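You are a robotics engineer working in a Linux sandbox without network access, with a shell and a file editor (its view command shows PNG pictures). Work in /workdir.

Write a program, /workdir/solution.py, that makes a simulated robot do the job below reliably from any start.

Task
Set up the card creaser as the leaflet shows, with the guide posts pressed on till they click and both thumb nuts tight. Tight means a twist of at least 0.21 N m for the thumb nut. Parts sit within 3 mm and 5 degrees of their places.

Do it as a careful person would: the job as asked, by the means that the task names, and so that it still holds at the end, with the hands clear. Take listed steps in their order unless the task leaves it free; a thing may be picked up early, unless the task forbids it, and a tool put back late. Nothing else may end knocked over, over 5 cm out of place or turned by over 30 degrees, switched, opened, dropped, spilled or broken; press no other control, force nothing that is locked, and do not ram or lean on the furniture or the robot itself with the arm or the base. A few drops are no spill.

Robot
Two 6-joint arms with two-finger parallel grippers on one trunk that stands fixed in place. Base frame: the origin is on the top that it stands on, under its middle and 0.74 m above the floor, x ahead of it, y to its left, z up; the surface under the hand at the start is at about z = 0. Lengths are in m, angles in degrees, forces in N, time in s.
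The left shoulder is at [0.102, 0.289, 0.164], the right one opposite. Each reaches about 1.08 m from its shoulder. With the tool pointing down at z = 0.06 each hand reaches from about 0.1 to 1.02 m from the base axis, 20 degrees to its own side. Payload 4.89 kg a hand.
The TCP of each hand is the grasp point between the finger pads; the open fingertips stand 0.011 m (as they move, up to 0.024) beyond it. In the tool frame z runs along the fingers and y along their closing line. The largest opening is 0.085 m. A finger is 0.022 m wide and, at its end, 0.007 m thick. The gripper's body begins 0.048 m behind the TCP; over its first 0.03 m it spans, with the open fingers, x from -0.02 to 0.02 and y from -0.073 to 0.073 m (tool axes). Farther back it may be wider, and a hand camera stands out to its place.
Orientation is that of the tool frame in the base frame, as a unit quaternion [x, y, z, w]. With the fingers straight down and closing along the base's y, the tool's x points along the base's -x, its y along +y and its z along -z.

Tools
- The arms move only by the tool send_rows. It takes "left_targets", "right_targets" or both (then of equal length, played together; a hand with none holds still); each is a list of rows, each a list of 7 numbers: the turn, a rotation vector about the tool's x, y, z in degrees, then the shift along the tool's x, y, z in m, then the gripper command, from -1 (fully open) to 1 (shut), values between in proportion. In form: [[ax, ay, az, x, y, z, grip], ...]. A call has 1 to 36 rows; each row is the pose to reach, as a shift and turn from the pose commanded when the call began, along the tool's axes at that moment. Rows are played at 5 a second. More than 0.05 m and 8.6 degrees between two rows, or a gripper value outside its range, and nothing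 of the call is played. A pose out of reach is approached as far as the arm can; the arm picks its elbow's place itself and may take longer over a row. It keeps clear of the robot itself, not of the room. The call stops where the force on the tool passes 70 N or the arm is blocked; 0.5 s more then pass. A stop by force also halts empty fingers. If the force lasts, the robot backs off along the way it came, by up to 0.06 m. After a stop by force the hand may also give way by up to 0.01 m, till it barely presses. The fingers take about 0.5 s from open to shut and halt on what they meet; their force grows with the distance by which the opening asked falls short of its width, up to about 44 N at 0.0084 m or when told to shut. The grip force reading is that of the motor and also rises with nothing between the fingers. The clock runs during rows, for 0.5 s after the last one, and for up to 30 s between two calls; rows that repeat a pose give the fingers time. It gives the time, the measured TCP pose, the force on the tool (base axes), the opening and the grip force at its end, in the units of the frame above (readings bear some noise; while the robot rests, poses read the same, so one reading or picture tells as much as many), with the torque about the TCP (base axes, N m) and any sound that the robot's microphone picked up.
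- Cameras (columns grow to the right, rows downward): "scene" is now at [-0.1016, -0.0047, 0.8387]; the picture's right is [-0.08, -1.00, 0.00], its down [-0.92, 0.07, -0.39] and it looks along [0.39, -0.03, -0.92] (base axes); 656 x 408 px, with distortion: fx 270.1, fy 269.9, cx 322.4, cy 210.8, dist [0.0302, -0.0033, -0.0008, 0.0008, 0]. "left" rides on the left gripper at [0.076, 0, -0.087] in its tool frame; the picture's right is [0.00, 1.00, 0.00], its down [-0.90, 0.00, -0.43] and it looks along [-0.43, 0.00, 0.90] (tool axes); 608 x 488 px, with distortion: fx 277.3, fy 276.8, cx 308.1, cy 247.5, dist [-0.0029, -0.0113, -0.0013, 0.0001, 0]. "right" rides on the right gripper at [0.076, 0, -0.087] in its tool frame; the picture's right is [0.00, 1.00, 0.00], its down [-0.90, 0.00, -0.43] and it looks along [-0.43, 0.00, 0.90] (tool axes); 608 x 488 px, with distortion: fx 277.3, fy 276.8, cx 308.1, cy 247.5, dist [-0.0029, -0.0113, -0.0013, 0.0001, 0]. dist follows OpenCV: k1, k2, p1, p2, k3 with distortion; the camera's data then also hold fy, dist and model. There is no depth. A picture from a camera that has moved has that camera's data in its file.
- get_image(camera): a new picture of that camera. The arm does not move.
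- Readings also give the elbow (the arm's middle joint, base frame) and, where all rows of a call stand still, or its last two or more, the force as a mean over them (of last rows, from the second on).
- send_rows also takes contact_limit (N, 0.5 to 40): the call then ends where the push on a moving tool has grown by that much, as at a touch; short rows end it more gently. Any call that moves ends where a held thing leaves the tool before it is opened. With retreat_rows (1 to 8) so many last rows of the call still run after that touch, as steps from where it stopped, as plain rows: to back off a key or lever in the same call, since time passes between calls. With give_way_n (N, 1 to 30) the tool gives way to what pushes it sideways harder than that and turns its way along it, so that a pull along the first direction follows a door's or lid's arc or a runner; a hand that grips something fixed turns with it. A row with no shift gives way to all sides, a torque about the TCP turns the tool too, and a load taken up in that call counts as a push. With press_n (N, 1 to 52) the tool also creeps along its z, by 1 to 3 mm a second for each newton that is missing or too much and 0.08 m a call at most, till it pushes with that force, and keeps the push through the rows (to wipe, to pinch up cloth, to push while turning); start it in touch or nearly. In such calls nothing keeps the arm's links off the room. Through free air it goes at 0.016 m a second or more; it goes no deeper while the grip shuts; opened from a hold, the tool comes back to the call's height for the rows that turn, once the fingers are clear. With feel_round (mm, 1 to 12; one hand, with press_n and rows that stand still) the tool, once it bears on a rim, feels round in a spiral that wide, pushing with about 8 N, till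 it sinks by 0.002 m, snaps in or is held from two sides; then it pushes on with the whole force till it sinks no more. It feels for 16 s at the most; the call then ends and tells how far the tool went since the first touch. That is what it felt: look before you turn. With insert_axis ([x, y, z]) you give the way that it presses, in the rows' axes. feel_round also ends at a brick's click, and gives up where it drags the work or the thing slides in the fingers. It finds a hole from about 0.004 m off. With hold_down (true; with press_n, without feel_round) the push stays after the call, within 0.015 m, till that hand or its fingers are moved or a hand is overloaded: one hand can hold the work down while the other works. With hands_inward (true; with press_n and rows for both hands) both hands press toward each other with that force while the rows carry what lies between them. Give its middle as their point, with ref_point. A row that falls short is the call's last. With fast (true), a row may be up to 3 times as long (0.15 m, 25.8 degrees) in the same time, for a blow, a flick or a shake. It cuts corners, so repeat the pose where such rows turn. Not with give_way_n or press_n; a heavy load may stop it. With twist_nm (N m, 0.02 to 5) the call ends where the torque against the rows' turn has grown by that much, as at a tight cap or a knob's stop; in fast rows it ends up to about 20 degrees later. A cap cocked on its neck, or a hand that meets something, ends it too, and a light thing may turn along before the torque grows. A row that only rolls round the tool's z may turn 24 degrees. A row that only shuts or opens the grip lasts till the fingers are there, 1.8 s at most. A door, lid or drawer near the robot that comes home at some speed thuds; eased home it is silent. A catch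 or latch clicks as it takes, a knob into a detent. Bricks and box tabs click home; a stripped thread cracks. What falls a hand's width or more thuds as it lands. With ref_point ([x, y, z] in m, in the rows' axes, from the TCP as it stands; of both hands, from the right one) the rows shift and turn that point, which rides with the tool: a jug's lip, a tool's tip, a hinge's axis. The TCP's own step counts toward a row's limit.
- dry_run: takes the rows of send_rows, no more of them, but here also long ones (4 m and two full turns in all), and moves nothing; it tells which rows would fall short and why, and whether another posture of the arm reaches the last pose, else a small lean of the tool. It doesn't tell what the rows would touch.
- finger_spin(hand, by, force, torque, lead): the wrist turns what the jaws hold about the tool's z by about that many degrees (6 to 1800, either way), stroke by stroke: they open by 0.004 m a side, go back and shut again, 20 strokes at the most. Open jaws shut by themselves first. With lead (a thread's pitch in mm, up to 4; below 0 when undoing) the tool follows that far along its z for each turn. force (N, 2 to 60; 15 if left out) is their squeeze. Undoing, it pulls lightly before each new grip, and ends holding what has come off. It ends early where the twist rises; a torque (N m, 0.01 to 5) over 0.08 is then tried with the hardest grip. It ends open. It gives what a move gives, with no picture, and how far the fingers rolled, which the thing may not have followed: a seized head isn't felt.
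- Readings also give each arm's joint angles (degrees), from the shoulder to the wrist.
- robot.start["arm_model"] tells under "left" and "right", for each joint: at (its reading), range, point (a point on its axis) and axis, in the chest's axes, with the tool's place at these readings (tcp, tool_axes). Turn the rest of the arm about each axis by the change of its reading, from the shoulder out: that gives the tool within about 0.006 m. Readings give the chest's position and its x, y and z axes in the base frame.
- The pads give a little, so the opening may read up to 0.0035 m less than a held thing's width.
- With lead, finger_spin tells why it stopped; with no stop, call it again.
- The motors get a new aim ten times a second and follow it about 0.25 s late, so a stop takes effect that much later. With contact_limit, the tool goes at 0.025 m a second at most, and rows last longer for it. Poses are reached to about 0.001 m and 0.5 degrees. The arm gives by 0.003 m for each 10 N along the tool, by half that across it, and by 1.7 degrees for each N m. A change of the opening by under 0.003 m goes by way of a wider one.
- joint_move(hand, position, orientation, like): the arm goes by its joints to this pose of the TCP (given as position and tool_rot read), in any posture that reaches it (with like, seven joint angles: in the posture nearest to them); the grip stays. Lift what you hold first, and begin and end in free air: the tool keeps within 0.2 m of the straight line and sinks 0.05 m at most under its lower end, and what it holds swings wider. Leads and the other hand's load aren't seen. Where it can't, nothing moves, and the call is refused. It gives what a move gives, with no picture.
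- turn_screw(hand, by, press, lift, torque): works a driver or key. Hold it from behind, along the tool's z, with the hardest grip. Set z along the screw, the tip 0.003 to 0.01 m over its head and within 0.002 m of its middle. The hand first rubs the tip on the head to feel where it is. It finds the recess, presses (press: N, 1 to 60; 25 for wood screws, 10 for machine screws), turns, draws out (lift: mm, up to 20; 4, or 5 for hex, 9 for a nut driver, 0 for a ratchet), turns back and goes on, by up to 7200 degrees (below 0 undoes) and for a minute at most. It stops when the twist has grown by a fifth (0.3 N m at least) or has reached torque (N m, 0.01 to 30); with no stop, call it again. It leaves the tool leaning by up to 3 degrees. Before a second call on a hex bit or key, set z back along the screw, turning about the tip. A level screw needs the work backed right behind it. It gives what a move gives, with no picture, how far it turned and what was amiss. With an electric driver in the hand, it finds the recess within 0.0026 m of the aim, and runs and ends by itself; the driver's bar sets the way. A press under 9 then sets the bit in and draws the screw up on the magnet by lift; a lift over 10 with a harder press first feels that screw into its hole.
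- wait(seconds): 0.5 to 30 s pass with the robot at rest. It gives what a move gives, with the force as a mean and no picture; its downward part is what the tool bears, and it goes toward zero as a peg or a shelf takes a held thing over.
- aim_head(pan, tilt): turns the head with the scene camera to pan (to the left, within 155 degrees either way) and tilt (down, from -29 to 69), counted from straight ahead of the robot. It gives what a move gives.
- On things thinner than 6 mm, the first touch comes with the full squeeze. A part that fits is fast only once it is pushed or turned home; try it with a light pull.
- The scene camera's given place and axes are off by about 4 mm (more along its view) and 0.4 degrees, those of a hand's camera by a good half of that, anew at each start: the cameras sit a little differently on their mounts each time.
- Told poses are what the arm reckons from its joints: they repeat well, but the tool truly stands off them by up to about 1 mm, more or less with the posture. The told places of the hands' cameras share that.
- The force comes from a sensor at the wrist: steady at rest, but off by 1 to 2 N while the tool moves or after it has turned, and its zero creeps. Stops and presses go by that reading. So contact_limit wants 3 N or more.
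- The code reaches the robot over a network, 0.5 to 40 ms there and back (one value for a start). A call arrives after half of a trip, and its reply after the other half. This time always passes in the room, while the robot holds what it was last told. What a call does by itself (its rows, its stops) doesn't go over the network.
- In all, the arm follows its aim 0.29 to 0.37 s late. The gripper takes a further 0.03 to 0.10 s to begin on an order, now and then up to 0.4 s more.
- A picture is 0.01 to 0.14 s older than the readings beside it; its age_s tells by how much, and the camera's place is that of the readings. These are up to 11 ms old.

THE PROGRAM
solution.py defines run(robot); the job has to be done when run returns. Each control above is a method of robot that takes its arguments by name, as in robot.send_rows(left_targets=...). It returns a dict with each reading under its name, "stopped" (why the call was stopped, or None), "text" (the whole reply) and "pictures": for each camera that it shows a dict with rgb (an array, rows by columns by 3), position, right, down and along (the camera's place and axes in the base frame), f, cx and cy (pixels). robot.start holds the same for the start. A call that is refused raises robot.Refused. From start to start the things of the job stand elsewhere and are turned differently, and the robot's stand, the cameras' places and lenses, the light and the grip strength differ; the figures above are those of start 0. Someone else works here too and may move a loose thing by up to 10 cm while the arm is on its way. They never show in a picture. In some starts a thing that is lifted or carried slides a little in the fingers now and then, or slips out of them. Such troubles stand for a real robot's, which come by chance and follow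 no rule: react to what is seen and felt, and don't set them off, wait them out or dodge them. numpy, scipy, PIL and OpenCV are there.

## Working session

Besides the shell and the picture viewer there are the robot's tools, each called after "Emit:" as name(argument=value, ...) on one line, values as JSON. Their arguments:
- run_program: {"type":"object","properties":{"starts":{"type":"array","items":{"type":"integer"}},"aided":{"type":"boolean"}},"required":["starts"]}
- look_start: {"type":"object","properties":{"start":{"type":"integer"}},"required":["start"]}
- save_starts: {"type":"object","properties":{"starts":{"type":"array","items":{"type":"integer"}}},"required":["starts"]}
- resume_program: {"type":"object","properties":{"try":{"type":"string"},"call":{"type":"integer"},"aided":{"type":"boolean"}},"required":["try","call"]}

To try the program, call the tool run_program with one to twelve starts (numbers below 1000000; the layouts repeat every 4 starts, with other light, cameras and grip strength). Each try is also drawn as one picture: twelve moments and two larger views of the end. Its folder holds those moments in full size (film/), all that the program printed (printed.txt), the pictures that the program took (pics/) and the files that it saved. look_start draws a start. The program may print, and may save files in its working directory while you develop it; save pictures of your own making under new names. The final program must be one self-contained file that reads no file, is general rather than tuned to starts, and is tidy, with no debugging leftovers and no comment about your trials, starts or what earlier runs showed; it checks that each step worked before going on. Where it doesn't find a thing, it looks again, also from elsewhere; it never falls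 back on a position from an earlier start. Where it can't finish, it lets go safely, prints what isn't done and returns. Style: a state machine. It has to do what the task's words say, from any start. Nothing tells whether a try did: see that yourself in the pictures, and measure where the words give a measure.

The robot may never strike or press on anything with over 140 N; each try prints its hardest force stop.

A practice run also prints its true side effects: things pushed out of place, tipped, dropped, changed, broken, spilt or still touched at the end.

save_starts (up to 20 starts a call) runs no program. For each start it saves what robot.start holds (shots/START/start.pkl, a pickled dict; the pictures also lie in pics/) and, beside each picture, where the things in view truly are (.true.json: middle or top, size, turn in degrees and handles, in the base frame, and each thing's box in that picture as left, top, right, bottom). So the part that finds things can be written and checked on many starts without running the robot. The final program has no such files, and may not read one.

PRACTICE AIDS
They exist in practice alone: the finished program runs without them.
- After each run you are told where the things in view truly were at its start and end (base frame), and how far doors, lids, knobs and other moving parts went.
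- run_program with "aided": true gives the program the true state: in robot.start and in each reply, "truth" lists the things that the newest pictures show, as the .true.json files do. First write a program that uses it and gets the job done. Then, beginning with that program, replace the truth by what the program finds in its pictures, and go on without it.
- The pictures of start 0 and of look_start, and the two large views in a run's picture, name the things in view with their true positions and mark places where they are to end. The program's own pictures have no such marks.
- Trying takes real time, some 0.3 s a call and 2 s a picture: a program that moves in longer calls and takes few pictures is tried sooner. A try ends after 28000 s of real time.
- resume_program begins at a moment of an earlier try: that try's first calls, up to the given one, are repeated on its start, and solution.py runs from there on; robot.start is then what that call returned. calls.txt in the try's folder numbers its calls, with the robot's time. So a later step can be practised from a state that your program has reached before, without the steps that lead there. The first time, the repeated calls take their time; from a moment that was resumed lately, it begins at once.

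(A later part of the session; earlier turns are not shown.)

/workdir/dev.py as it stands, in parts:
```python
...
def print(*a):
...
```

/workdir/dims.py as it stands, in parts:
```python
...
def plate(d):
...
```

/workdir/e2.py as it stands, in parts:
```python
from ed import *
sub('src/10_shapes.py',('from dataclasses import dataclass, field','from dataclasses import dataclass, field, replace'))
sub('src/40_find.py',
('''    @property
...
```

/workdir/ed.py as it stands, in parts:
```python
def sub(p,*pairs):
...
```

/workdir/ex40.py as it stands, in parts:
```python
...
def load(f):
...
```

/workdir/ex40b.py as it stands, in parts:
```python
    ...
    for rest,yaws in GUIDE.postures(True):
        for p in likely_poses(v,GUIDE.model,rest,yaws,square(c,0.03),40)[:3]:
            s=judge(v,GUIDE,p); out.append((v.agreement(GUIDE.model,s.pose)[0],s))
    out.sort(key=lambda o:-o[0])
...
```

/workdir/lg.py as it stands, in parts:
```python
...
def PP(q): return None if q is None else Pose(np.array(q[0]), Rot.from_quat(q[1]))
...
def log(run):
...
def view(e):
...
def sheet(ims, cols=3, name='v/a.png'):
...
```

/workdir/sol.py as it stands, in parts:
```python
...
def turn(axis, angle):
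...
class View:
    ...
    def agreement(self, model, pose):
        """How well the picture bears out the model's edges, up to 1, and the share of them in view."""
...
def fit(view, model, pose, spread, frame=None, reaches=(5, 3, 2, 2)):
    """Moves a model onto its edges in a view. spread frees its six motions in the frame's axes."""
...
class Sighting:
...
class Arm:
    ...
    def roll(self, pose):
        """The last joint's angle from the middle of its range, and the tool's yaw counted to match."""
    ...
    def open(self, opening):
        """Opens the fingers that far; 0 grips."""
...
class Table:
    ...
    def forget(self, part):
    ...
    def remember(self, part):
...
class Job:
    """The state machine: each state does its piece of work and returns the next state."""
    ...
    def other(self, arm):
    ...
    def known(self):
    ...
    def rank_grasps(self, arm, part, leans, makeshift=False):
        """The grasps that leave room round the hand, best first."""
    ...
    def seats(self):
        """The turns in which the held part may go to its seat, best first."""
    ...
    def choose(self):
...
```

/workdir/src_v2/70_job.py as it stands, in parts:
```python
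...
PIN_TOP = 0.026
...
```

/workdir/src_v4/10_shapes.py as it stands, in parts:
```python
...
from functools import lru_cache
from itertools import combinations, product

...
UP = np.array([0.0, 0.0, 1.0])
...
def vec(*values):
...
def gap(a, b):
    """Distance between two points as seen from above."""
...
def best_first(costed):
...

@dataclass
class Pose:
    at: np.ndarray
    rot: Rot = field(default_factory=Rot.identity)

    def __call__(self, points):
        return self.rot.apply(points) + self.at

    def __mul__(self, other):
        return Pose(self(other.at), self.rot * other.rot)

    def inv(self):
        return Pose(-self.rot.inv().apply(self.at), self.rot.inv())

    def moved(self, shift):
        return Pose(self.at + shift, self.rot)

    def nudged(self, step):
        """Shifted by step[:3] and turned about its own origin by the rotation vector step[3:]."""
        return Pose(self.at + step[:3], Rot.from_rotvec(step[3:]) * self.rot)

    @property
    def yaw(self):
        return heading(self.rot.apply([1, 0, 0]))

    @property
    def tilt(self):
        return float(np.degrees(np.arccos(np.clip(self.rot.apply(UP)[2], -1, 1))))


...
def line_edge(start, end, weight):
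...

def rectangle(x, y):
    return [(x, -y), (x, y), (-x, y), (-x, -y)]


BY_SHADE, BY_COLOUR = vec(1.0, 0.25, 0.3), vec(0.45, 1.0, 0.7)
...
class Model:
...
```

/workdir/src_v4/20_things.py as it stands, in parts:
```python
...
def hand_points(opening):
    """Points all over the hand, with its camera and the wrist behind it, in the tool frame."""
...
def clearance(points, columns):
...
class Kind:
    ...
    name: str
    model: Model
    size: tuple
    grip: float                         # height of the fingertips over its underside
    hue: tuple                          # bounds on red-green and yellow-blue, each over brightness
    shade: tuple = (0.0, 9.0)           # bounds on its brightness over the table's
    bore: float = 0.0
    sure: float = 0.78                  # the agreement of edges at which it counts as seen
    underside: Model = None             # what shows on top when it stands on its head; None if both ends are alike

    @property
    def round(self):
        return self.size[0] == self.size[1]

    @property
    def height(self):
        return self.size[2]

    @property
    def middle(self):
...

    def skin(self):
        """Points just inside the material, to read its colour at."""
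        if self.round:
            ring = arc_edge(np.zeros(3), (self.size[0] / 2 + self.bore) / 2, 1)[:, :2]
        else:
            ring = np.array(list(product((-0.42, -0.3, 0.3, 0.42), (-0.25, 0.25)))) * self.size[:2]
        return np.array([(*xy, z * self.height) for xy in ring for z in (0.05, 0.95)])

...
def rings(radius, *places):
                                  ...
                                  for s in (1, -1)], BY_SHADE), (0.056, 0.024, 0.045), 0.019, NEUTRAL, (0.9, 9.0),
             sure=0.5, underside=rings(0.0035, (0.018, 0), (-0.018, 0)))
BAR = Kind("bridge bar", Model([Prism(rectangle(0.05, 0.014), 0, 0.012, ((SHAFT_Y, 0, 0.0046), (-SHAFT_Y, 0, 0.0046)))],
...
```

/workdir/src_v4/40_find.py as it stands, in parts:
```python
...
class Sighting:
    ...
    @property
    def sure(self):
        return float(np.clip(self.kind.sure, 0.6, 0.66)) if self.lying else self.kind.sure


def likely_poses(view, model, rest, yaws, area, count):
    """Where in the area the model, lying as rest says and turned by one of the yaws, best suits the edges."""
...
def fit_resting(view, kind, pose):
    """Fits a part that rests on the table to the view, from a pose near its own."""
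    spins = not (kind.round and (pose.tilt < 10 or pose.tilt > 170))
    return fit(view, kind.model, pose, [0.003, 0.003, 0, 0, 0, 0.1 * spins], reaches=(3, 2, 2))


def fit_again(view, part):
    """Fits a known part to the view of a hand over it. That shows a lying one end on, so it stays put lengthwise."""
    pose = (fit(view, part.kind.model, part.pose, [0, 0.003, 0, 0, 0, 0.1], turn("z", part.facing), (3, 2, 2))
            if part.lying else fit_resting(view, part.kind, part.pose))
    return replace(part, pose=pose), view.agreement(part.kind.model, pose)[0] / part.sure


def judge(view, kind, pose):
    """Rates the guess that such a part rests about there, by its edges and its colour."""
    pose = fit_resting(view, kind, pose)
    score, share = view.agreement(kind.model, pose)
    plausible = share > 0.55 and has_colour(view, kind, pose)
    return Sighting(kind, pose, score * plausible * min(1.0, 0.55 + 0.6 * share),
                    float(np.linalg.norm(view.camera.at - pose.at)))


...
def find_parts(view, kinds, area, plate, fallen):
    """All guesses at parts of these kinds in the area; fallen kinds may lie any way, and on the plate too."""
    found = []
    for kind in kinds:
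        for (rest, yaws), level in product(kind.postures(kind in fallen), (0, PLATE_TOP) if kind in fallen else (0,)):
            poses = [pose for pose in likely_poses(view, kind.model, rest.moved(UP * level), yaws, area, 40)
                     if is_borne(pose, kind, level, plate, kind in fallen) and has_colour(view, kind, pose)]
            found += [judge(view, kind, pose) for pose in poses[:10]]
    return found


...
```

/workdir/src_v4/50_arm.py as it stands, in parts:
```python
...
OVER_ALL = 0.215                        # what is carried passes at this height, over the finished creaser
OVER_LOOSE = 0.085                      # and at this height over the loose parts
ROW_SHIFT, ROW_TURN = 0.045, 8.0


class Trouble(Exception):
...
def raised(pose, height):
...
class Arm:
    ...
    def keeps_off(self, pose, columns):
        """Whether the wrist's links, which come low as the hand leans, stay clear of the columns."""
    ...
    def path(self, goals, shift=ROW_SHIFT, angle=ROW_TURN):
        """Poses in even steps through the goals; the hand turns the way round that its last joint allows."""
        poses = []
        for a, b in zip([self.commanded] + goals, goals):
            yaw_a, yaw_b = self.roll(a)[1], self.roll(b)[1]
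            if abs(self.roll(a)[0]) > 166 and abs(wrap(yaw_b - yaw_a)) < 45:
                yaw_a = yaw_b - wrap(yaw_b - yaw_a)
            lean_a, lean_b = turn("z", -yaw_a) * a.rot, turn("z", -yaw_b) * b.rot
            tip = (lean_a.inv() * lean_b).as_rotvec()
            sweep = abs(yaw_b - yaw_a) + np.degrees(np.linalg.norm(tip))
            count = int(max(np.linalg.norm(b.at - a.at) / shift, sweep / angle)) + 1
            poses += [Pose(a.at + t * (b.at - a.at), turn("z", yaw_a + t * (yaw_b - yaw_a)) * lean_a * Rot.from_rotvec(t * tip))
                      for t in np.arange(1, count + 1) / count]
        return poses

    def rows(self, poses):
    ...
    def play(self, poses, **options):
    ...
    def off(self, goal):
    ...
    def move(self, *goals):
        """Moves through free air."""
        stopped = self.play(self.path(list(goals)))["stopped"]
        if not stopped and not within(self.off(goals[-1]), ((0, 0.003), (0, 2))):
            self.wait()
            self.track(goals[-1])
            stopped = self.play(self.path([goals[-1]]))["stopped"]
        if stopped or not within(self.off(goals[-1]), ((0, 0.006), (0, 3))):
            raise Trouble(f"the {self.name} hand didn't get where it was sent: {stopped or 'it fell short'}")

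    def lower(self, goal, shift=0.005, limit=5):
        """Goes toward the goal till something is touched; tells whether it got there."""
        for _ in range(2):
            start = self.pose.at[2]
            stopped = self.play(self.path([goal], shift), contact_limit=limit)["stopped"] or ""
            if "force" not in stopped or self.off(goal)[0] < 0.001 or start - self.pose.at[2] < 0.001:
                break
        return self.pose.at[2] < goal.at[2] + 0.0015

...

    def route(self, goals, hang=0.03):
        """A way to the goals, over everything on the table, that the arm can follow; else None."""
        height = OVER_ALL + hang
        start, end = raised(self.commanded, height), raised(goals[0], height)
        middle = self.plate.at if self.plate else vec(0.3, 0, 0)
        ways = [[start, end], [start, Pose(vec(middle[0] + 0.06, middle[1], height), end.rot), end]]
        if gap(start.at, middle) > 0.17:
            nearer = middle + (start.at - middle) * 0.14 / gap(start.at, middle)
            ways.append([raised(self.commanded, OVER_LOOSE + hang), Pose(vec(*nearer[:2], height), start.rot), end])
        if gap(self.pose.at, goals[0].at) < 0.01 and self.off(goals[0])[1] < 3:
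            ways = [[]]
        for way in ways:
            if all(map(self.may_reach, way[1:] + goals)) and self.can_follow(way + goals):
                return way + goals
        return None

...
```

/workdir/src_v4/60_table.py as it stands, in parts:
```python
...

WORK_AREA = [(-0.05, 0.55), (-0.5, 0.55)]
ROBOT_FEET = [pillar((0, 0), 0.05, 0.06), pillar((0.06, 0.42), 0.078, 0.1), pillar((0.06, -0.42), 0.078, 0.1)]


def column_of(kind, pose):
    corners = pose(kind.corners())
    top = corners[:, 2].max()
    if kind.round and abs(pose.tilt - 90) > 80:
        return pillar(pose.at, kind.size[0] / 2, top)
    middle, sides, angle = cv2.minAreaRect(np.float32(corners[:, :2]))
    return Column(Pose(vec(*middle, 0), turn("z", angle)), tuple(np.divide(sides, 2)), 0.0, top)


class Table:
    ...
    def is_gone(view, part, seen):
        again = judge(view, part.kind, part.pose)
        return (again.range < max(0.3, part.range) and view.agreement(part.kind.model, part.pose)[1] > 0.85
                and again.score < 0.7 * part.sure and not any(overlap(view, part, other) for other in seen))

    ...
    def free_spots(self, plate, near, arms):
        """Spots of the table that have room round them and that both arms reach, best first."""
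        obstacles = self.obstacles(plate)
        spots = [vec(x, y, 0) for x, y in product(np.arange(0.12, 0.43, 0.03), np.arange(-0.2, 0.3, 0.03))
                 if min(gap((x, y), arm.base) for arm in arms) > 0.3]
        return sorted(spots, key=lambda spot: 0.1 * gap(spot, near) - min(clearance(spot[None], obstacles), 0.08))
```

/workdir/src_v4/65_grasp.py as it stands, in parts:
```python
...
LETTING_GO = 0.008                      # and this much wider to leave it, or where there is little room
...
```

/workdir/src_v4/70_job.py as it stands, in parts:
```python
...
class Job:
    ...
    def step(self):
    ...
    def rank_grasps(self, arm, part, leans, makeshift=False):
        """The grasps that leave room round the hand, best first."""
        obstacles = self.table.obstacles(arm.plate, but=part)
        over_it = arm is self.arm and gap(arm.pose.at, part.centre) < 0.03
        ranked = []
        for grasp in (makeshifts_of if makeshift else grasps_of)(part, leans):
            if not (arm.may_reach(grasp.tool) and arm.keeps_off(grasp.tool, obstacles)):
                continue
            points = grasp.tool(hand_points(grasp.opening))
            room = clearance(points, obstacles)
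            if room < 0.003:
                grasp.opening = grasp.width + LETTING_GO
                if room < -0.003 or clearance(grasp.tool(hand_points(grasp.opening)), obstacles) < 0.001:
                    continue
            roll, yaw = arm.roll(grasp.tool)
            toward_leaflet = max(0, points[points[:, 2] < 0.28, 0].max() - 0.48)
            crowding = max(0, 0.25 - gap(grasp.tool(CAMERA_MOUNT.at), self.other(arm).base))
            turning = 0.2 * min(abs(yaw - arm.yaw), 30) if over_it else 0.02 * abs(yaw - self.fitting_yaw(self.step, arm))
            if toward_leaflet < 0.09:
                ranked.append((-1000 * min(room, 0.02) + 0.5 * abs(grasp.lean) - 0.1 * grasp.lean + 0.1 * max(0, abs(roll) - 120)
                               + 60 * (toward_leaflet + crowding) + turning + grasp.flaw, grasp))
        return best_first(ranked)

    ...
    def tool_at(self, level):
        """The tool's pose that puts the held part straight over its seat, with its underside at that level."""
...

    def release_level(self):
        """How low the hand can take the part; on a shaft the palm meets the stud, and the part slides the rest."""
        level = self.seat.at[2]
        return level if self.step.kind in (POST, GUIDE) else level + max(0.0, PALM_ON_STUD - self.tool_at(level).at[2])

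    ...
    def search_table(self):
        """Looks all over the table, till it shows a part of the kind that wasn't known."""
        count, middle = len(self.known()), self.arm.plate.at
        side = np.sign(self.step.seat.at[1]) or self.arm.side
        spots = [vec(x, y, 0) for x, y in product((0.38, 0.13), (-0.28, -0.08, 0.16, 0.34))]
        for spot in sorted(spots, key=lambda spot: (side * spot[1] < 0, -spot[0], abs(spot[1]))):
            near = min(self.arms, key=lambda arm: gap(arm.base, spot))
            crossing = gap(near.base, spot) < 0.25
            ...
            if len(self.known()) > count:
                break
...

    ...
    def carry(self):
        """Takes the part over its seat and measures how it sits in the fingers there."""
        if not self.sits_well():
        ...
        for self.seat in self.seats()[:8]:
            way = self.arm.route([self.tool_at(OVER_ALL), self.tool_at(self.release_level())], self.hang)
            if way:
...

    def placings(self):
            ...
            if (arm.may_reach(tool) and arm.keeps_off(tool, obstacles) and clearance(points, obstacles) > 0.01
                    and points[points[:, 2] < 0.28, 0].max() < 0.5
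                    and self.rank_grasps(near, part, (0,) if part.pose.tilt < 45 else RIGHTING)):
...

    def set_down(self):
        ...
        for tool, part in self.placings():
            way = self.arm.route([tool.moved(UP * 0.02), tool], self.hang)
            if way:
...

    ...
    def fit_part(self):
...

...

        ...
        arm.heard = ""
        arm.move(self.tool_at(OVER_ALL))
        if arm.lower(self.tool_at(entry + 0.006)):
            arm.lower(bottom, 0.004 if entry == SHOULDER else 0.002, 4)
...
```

```bash
cd /workdir; R="017_start4 018_start3 018_start7 019_start0 019_start1 019_start2 019_start7"; ./build.sh; mkdir -p base; cp sol.py lg.py det3.py base/; (cd base; python3 det3.py odd $R > ../det_base.txt 2>&1 &) ; cat > e1.py <<'E'
from ed import *
sub('src/10_shapes.py',('''def rectangle(x, y):
''','''@dataclass
class Block:
    size: tuple

    def edges(self, eye):
        """The outline of each face in view; it counts for more the more squarely the face is seen."""
        half, middle = np.divide(self.size, 2), UP * self.size[2] / 2
        found = []
        for axis, side in product(range(3), (-1, 1)):
            facing = max(0.0, side * (eye - middle)[axis] - half[axis]) / np.linalg.norm(eye - middle)
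            corners = [middle + half * np.roll([side, *corner], axis) for corner in rectangle(1, 1)]
            found += [line_edge(a, b, facing ** 2) for a, b in zip(corners, np.roll(corners, 1, axis=0))]
        return np.vstack(found)


def rectangle(x, y):
'''))
sub('src/20_things.py',('''if both ends are alike

''','''if both ends are alike
    outline: Model = None               # what shows when it has fallen over, where the model doesn't serve for that

'''),('''    def skin(self):
''','''    def looks(self, pose):
        return self.outline if self.outline and pose.tilt > 45 else self.model

    def skin(self):
'''),('''underside=rings(0.0035, (0.018, 0), (-0.018, 0)))''','''underside=rings(0.0035, (0.018, 0), (-0.018, 0)),
             outline=Model([Block((0.056, 0.024, 0.045))], BY_SHADE))'''))
sub('src/40_find.py',('return fit(view, kind.model, pose, [0.003','return fit(view, kind.looks(pose), pose, [0.003'),
('''    pose = (fit(view, part.kind.model, part.pose, [0, 0.003''','''    model = part.kind.looks(part.pose)
    pose = (fit(view, model, part.pose, [0, 0.003'''),
('view.agreement(part.kind.model, pose)[0] / part.sure','view.agreement(model, pose)[0] / part.sure'),
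('''    score, share = view.agreement(kind.model, pose)
    plausible''','''    score, share = view.agreement(kind.looks(pose), pose)
    plausible'''),
('likely_poses(view, kind.model, rest.moved','likely_poses(view, kind.looks(rest), rest.moved'))
E
python3 e1.py; ./build.sh; sed -i 's/GUIDE.model,rest/GUIDE.looks(rest),rest/; s/GUIDE.model,s.pose/GUIDE.looks(s.pose),s.pose/g' ex40b.py; python3 ex40b.py; python3 det3.py odd $R > det_new.txt 2>&1; sleep 20; for f in det_base.txt det_new.txt; do echo $f; grep -E "card guide|Counter" $f | cut -c1-170 | sed 's/array//g;s/np.float64//g'; done
```

```text
278_left [0.92 1.  ] 0.92 [0.4406 0.01   0.028 ] 90 [1.18 0.03 0.05]
278_left [0.73 1.  ] 0.73 [0.4402 0.0075 0.0225] 180 [1.28 0.02 0.04]
278_left [0.71 1.  ] 0.71 [ 0.4429 -0.0008  0.0225] 180 [1.31 0.02 0.04]
282_left [0.95 1.  ] 0.95 [0.437  0.0051 0.028 ] 90 [1.23 0.02 0.04]
282_left [0.72 1.  ] 0.72 [0.4372 0.0039 0.0225] 180 [1.31 0.02 0.04]
282_left [0.7 1. ] 0.70 [ 0.4401 -0.0045  0.0225] 180 [1.3  0.02 0.04]
286_left [0.88 0.75] 0.88 [0.4429 0.004  0.028 ] 90 [1.16 0.02 0.04]
286_left [0.88 0.69] 0.85 [ 0.4441 -0.0058  0.0225] 180 [1.28 0.02 0.03]
286_left [0.81 0.58] 0.73 [ 0.4478 -0.016   0.0225] 180 [1.28 0.02 0.04]
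291_left [0.9 1. ] 0.90 [0.4383 0.0047 0.028 ] 90 [1.22 0.02 0.04]
291_left [0.68 1.  ] 0.68 [ 0.4443 -0.0039  0.0225] 180 [1.3  0.02 0.04]
291_left [0.63 1.  ] 0.63 [0.4411 0.0045 0.0225] 180 [1.3  0.02 0.03]
315_right [0.9 1. ] 0.90 [0.4415 0.0086 0.028 ] 90 [1.35 0.02 0.03]
315_right [0.66 1.  ] 0.66 [0.4442 0.0147 0.0225] 180 [1.34 0.02 0.04]
315_right [0.66 1.  ] 0.66 [0.4476 0.0056 0.0225] 180 [1.3  0.02 0.04]
det_base.txt
017_start4 32 search_table card guide err [-1.  0.  0.] tilt 90 90 head 153 0.67 6.9s
017_start4 33 aim card guide err [1. 1. 0.] tilt 90 90 head -28 0.71 2.5s
017_start4 34 aim card guide err [0. 0. 0.] tilt 90 90 head -28 0.78 2.5s
019_start0 21 search_near card guide err [0. 0. 0.] tilt 90 90 head 179 0.73 8.5s
019_start0 22 aim MISSED card guide [(([-1.,  1.,  0.]), 90, 0.57)]
019_start0 24 aim card guide err [-0.  0.  0.] tilt 90 90 head 135 0.77 2.2s
019_start1 46 search_near card guide err [-6.  0. -7.] tilt 90 109 head 6 0.70 7.1s
019_start1 47 aim MISSED card guide [(([-2., -1.,  4.]), 0, 0.4)]
019_start1 49 search_near card guide err [-4.  0. -7.] tilt 90 109 head 6 0.80 6.7s
019_start1 50 aim MISSED card guide [(([-4.,  0.,  3.]), 0, 0.43)]
019_start1 52 search_near card guide err [-5.  0. -7.] tilt 90 109 head 6 0.80 7.4s
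019_start1 53 aim MISSED card guide [(([-2.,  1.,  4.]), 0, 0.42)]
019_start1 55 search_near card guide err [-5.  1. -7.] tilt 90 109 head 6 0.79 7.4s
019_start1 56 aim MISSED card guide [(([-9.,  3.,  3.]), 0, 0.42)]
019_start1 57 aim MISSED card guide [(([0., 2., 0.]), 90, 0.58)]
019_start1 59 aim card guide err [-0.  1. -0.] tilt 180 180 head 5 0.58 2.2s
019_start1 60 FALSE card guide [0.374 0.184 0.012] 90 0.69
019_start1 60 aim MISSED card guide [(([ 0.,  0., -1.]), 180, 0.58)]
019_start1 62 search_near card guide err [-1.  1.  0.] tilt 90 90 head 105 0.70 7.3s
019_start1 63 aim card guide err [-0.  1.  0.] tilt 90 90 head 105 0.71 2.6s
019_start1 68 aim MISSED card guide [(([ 1., -5.,  0.]), 90, 0.25)]
019_start2 20 search_near card guide err [-0. -0.  0.] tilt 90 90 head -176 0.74 6.3s
019_start2 21 aim MISSED card guide [(([ 1., -0.,  0.]), 90, 0.45)]
019_start2 26 aim MISSED card guide [(([-0.,  1.,  0.]), 90, 0.65)]
019_start7 42 search_near card guide err [-1. -0.  0.] tilt 90 90 head 150 0.69 8.8s
019_start7 43 aim MISSED card guide [(([-10.,   5.,  10.]), 0, 0.47)]
019_start7 45 aim MISSED card guide []
Counter({'ok': 259, 'false': 2})
det_new.txt
017_start4 31 FALSE card guide [ 0.5419 -0.2246  0.0225] 0 0.53
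017_start4 32 search_table card guide err [-1. -0.  0.] tilt 90 90 head 152 0.88 7.4s
017_start4 33 aim card guide err [0. 0. 0.] tilt 90 90 head -28 0.92 2.6s
017_start4 34 aim card guide err [0. 0. 0.] tilt 90 90 head -28 0.96 2.2s
019_start0 21 search_near card guide err [0. 0. 0.] tilt 90 90 head 179 0.93 6.3s
019_start0 22 aim card guide err [-0. -0. -0.] tilt 90 90 head 180 0.84 2.7s
019_start0 24 aim card guide err [-0.  0.  0.] tilt 90 90 head 135 0.95 3.3s
019_start1 46 search_near card guide err [-6.  1. -7.] tilt 90 109 head 6 0.88 7.1s
019_start1 47 aim card guide err [-7. -0. -7.] tilt 90 109 head 6 0.72 2.3s
019_start1 47 FALSE card guide [0.1625 0.062  0.0225] 0 0.54
019_start1 49 search_near card guide err [-4.  0. -7.] tilt 90 109 head 6 0.90 9.3s
019_start1 50 aim card guide err [3. 2. 9.] tilt 90 109 head -84 0.68 3.4s
019_start1 50 FALSE card guide [0.1627 0.062  0.0225] 0 0.57
019_start1 52 search_near card guide err [-4.  0. -7.] tilt 90 109 head 6 0.87 6.5s
019_start1 53 aim card guide err [-8. -0. -7.] tilt 90 109 head 6 0.69 2.3s
019_start1 53 FALSE card guide [0.1624 0.0649 0.0225] 0 0.56
019_start1 55 search_near card guide err [-5.  0. -7.] tilt 90 109 head 6 0.89 7.3s
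019_start1 56 FALSE card guide [0.1298 0.0594 0.012 ] 90 0.72
019_start1 56 aim MISSED card guide [(([-9., -1., -7.]), 90, 0.72)]
019_start1 57 aim card guide err [0. 2. 0.] tilt 90 90 head 51 0.89 3.2s
019_start1 59 aim card guide err [-0.  1. -1.] tilt 180 180 head 5 0.94 2.4s
019_start1 60 aim card guide err [ 0.  0. -1.] tilt 180 180 head 5 0.99 2.2s
019_start1 62 search_near card guide err [-0.  1.  0.] tilt 90 90 head 105 0.90 7.0s
019_start1 62 FALSE card guide [0.486  0.174  0.0225] 0 0.53
019_start1 62 FALSE card guide [0.4725 0.2312 0.0225] 0 0.52
019_start1 63 aim card guide err [-0.  1.  0.] tilt 90 90 head 105 0.91 2.3s
019_start1 68 aim card guide err [-0.  0.  0.] tilt 90 90 head -75 0.79 2.8s
019_start2 20 search_near card guide err [-0. -0.  0.] tilt 90 90 head -176 0.95 6.3s
019_start2 21 aim card guide err [-1. -0. -0.] tilt 90 90 head 4 0.88 2.2s
019_start2 26 aim card guide err [-0.  1.  0.] tilt 90 90 head -87 0.82 2.6s
019_start7 42 search_near card guide err [-1. -0.  0.] tilt 90 90 head 150 0.93 6.4s
019_start7 43 aim card guide err [-1. -0.  0.] tilt 90 90 head 150 0.91 4.6s
019_start7 45 aim MISSED card guide [(([ 8.,  5., 16.]), 90, 0.32)]
Counter({'ok': 259, 'false': 8})
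```

```bash
cd /workdir; cat > e2.py <<'E'
from ed import *
sub('src/10_shapes.py',('import combinations, product','import chain, combinations, product'))
sub('src/40_find.py',('''    def sure(self):
''','''    def sure(self):
        if self.kind.looks(self.pose) is self.kind.outline:
            return 0.72
'''))
sub('src/50_arm.py',
('ROW_SHIFT, ROW_TURN = 0.045, 8.0\n','ROW_SHIFT, ROW_TURN = 0.045, 8.0\nLADEN_SHIFT = 0.025                     # a gentle pace, which doesn\'t fling a part that slips\n'),
('count = int(max(np.linalg.norm(b.at - a.at) / shift, sweep / angle)) + 1','count = int(max(np.linalg.norm(b.at - a.at) / shift, sweep / angle) + 0.999)'),
('''np.arange(1, count + 1) / count]
        return poses
''','''np.arange(1, count + 1) / max(count, 1)]
        return poses or goals[-1:]
'''),
('stopped = self.play(self.path(list(goals)))["stopped"]','stopped = self.play(self.path(list(goals), LADEN_SHIFT if self.grip == 1 else ROW_SHIFT))["stopped"]'),
('''            start = self.pose.at[2]
''','''            start = self.pose
'''),
('start - self.pose.at[2] < 0.001','self.off(start)[0] < 0.001'),
('''    def route(self, goals, hang=0.03):
        """A way to the goals, over everything on the table, that the arm can follow; else None."""''',
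'''    def route(self, goals, hang=0.03, low_ways=()):
        """A way to the goals that the arm can follow: one of the low ways, else one over everything, else None."""'''),
('''            ways = [[]]
        for way in ways:''','''            low_ways, ways = (), [[]]
        for way in chain(low_ways, ways):'''))
sub('src/60_table.py',
('WORK_AREA = [(-0.05, 0.55), (-0.5, 0.55)]\n','''WORK_AREA = [(-0.05, 0.55), (-0.62, 0.55)]
SPOTS = [vec(x, y, 0) for x, y in product(np.arange(0.12, 0.43, 0.03), np.arange(-0.2, 0.3, 0.03))]
'''),
('''def column_of(''','''def toward_leaflet(points):
    """How far the points reach into the far strip of the table, where the leaflet stands."""
    return float(np.max(points[points[:, 2] < 0.28, 0] - 0.48, initial=0.0))


def column_of('''),
('view.agreement(part.kind.model, part.pose)[1] > 0.85','view.agreement(part.kind.model, part.pose)[1] > 0.85'),
('''        spots = [vec(x, y, 0) for x, y in product(np.arange(0.12, 0.43, 0.03), np.arange(-0.2, 0.3, 0.03))
                 if min(gap((x, y), arm.base) for arm in arms) > 0.3]
''','''        spots = [spot for spot in SPOTS if min(gap(spot, arm.base) for arm in arms) > 0.3]
'''))
sub('src/70_job.py',
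('''    @property
    def entry(self):''','''    @property
    def over_loose(self):
        """The level that clears every loose part, wherever it may have been moved to."""
        tops = [column_of(part.kind, part.pose).top for part in self.table.loose]
        return max(tops + [step.kind.height for step in self.todo[1:]] + [PIN_TOP]) + 0.012

    @property
    def entry(self):'''),
('''            toward_leaflet = max(0, points[points[:, 2] < 0.28, 0].max() - 0.48)
''',''),
('if toward_leaflet < 0.09:','if toward_leaflet(points) < 0.09:'),
('60 * (toward_leaflet + crowding)','60 * (toward_leaflet(points) + crowding)'),
('points[points[:, 2] < 0.28, 0].max() < 0.5','toward_leaflet(points) < 0.02'),
('''    def release_level(self):''','''    def threshold(self):
        """Where fitting begins: over the shafts, or for a part that goes on pins, low down beside its seat."""
        if self.entry > PIN_TOP:
            return self.tool_at(OVER_ALL)
        tool = self.tool_at(self.over_loose)
        across = tool.rot.apply([0, 1, 0])
        return tool.moved(0.05 * across * np.sign(across @ (self.seat.at - self.arm.plate.at)))

    def low_ways(self, goal):
        """Ways that keep the held part low, so that it can't fall far; it turns and changes level over a free spot."""
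        arm, level = self.arm, self.over_loose + self.hang
        start, end = raised(arm.commanded, level), raised(goal, level)
        obstacles, loose = self.table.obstacles(arm.plate), [column_of(part.kind, part.pose) for part in self.table.loose]
        body = np.vstack([hand_points(self.grasp.width + LETTING_GO), self.held(self.step.kind.corners())])
        room = min([0.008] + [clearance(pose(body), obstacles) - 0.001 for pose in (start, end)])
        reach = max(toward_leaflet(pose(body)) for pose in (start, end)) + 0.002

        def is_clear(pose):
            points = pose(body)
            return toward_leaflet(points) < reach and arm.keeps_off(pose, obstacles) and clearance(points, obstacles) > room

        costed = []
        for spot in SPOTS:
            free = clearance(spot[None], obstacles)
            if free > 0.025:
                track = np.vstack([np.linspace(pose.at * [1, 1, 0], spot, 12) for pose in (start, end)])
                costed.append((sum(gap(spot, pose.at) * pose.at[2] for pose in (start, end))
                               - 0.4 * min(free, 0.05) - 0.2 * min(clearance(track, loose), 0.03), spot))
        stops = [(start.at[2], start.rot), (level, start.rot), (level, end.rot), (end.at[2], end.rot)]
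        for spot in best_first(costed)[:20]:
            way = [start] + [Pose(spot + UP * height, rot) for height, rot in stops] + [end]
            if all(map(is_clear, arm.path(way, 0.02, 12))):
                yield way

    def laden_route(self, goals):
        return self.arm.route(goals, self.hang, self.low_ways(goals[0]))

    def release_level(self):'''),
('''        """Takes the part over its seat and measures how it sits in the fingers there."""''','''        """Takes the part to the creaser and measures how it sits in the fingers there."""'''),
('way = self.arm.route([self.tool_at(OVER_ALL), self.tool_at(self.release_level())], self.hang)','way = self.laden_route([self.threshold(), self.tool_at(self.release_level())])'),
('way = self.arm.route([tool.moved(UP * 0.02), tool], self.hang)','way = self.laden_route([tool.moved(UP * 0.02), tool])'),
('''        arm.move(self.tool_at(OVER_ALL))
''','''        arm.move(self.threshold())
        if entry == PIN_TOP:
            arm.lower(self.tool_at(self.over_loose))
'''),
('''        for spot in sorted(spots, key=lambda spot: (side * spot[1] < 0, -spot[0], abs(spot[1]))):
''','''        spots.sort(key=lambda spot: (side * spot[1] < 0, -spot[0], abs(spot[1])))
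        for spot in spots + [vec(0.4, -0.6, 0), vec(0.4, 0.5, 0)]:
'''))
E
python3 e2.py; ./build.sh; cat fake.py | head -80
```

```text
# offline smoke test: planner only, with the truth of a logged run
from lg import *
import solution as S, pickle, time
class R: start=pickle.load(open('shots/4/start.pkl','rb')); Refused=ValueError
L=log('014_start20'); j=S.Job(R())
for e in L[:12]:
    a=j.arms[e['cam']=='left']
    if e['plate']: a.plate=S.Pose(PP(e['plate']).at,PP(e['plate']).rot)
K={k.name:k for k in S.KINDS}
for t in L[10]['truth']+L[0]['truth']:
    if t['name'] in K: j.table.remember(S.Sighting(K[t['name']],S.Pose(vec(*t['centre'][:2],0),turn('z',t['yaw'])),0.9,0.3))
for rot in (turn('y',90),turn('x',90),turn('x',180)):
  for k in (S.POST,S.BLUE,S.GUIDE,S.NUT):
    j.todo=[s for s in S.leaflet_steps() if s.kind is k]; j.arm=a=j.arms[0]
    part=S.Sighting(k,k.resting(turn('z',30)*rot).moved(vec(0.36,-0.05,0)),1,0.3)
    j.part=part
    j.table.loose=[p for p in j.table.loose if gap(p.centre,part.centre)>0.13]
    t=time.time(); G=j.rank_grasps(a,part,S.RIGHTING) or j.rank_grasps(a,part,(0,)); j.grasp=g=G[0]; j.held=g.held
    tool,p=next(j.placings())
    low=lambda T:T(S.hand_points(g.width))[:,2].min()
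    print(k.name,round(part.pose.tilt),len(G),'lean',g.lean,'swing %.0f w %.3f low %.4f'%(S.swing_of(g.held),g.width,low(g.tool)),'->',p.centre,'tilt %.0f low %.4f'%(p.pose.tilt,low(tool)),round(time.time()-t,1))
j.todo=S.leaflet_steps()
while j.todo and j.known():
    j.tries=0; j.choose(); a=min(j.arms,key=lambda a:gap(a.base,j.part.centre)); G=j.rank_grasps(a,j.part,(0,))
    if not G: a=j.other(a); G=j.rank_grasps(a,j.part,(0,))
    j.arm=a; j.grasp=G[0]; j.held=G[0].held; seats=j.seats(); j.seat=seats[0]
    print(j.step,a.name,G[0].tool.at,[round(s.yaw,1) for s in seats[:3]],round(a.roll(j.tool_at(0.2))[1]),round(j.release_level(),4),j.sits_well())
    j.table.forget(j.part); j.table.done.append(j.todo.pop(0))
```

```bash
cd /workdir; cat > fake3.py <<'E'
from lg import *
import sol as S, pickle, time, sys
class R: start=pickle.load(open('shots/4/start.pkl','rb')); Refused=ValueError
ims=[]
for run in ('019_start0','019_start1','019_start2','019_start3'):
    L=log(run); j=S.Job(R()); K={k.name:k for k in S.KINDS}
    for e in L[:12]:
        a=j.arms[e['cam']=='left']
        if e['plate']: a.plate=PP(e['plate'])
    for e in L[:10]:
      for t in e['truth']:
        if t['name'] in K: j.table.remember(S.Sighting(K[t['name']],S.Pose(vec(*t['centre'][:2],0),turn('z',t['yaw'])),0.9,0.3))
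    im=np.full((500,760,3),255,np.uint8); P=lambda p:(int((0.42-p[1])*1000),int((0.5-p[0])*1000))
    cv2.rectangle(im,P(a.plate(vec(.08,.08,0))),P(a.plate(vec(-.08,-.08,0))),(0,120,0),1)
    for p in j.table.loose: cv2.circle(im,P(p.centre),int(p.kind.size[0]*500),(150,150,150),1)
    out=[]
    while j.todo and j.known():
        j.tries=0; j.choose(); a=min(j.arms,key=lambda a:gap(a.base,j.part.centre)); G=j.rank_grasps(a,j.part,(0,))
        if not G: a=j.other(a); G=j.rank_grasps(a,j.part,(0,))
        if not G: G=j.rank_grasps(a,j.part,(15,-15,30,-30))
        j.arm=a; j.grasp=G[0]; j.held=G[0].held; j.seat=j.seats()[0]; a.commanded=a.pose=G[0].tool; j.table.forget(j.part)
        t=time.time(); way=next((w for w in j.low_ways(j.threshold()) if all(map(a.may_reach,w[1:]))),None); dt=time.time()-t
        if way:
            out.append('%s:%d/%.1fs'%(j.step.kind.name[:5],len(a.path(way,0.025)),dt))
            cv2.line(im,P(way[0].at),P(way[1].at),(255,0,0),1); cv2.line(im,P(way[1].at),P(way[-1].at),(0,0,255) if way[-1].at[2]>0.2 else (255,0,0),1)
            cv2.putText(im,str(len(j.table.done)),P(way[0].at),0,0.45,(0,0,0),1)
        else: out.append(j.step.kind.name+':NONE')
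        j.table.done.append(j.todo.pop(0))
    print(run,' '.join(out)); ims.append(im); log.__globals__['_c'].clear()
sheet(ims,2)
E
python3 fake3.py
```

```text
019_start0 guide:18/0.1s guide:34/0.6s card :23/0.7s red s:17/0.1s red s:28/0.1s groov:21/0.1s ridge:35/0.2s blue :22/0.1s blue :26/0.1s groov:21/0.1s ridge:38/0.2s yello:27/0.1s yello:17/0.1s bridg:25/0.2s thumb:47/0.4s thumb:38/0.2s
019_start1 guide:17/0.2s guide:23/0.2s card guide:NONE red s:20/0.1s red s:30/0.1s groov:20/0.1s ridge:35/0.2s blue :24/0.1s blue :43/0.2s groov:21/0.1s ridge:29/0.1s yello:17/0.1s yello:18/0.1s bridg:19/0.1s thumb:41/0.2s thumb:48/0.3s
019_start2 guide:19/0.1s guide:38/0.6s card :23/0.6s red s:18/0.1s red s:25/0.1s groov:19/0.1s ridge:38/0.2s blue :23/0.1s blue :25/0.1s groov:17/0.1s ridge:47/0.2s yello:18/0.1s yello:16/0.1s bridg:21/0.1s thumb:41/0.2s thumb:38/0.2s
019_start3 guide:17/0.1s guide:15/0.1s card :20/0.6s red s:27/0.1s red s:19/0.1s groov:35/0.2s ridge:39/0.2s blue :26/0.2s blue :26/0.1s groov:20/0.1s ridge:33/0.2s yello:16/0.1s yello:16/0.1s bridg:22/0.1s thumb:48/0.4s thumb:36/0.2s
```

View /workdir/v/a.png

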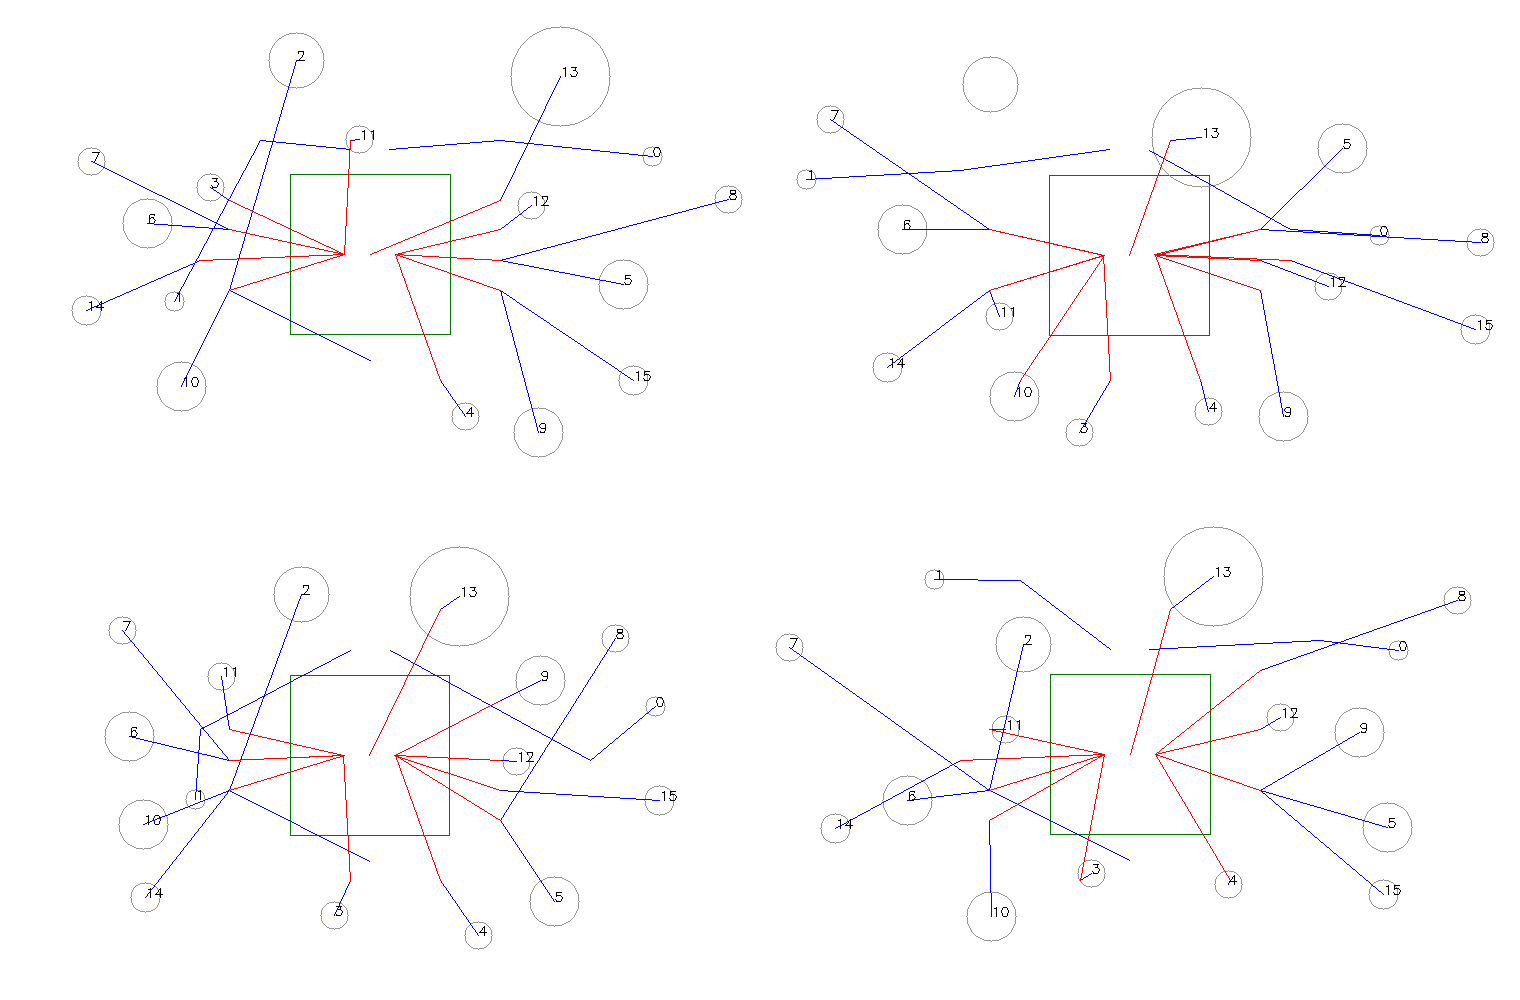

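```bash
cd /workdir; cat > e3.py <<'E'
from ed import *
sub('src/10_shapes.py',('chain, combinations, product','chain, combinations, islice, product'))
sub('src/70_job.py',('for spot in best_first(costed)[:20]:','for spot in best_first(costed):'))
sub('src/50_arm.py',('chain(low_ways, ways)','chain(islice(low_ways, 6), ways)'))
E
python3 e3.py; ./build.sh; python3 fake3.py | cut -c1-90; ./build.sh dev.py; cat after.sh
```

```text
019_start0 guide:18/0.1s guide:34/0.6s card :23/0.7s red s:17/0.1s red s:28/0.1s groov:21/
019_start1 guide:17/0.1s guide:23/0.1s card :23/1.1s red s:20/0.1s red s:30/0.1s groov:20/
019_start2 guide:19/0.1s guide:38/0.6s card :23/0.6s red s:18/0.1s red s:25/0.1s groov:19/
019_start3 guide:17/0.1s guide:15/0.1s card :20/0.6s red s:27/0.1s red s:19/0.1s groov:35/
#!/bin/bash
# after.sh run pattern n
sed -n "/$2/,\$p" runs/$1/log.txt | uniq | grep -v "dry:\|true slide\|== choose" | sed 's/; the commanded pose.*//; s/ (\(right\|left\) hand)//; s/on the [a-z]* side//' | cut -c1-${W:-200} | head -${3:-40}
```

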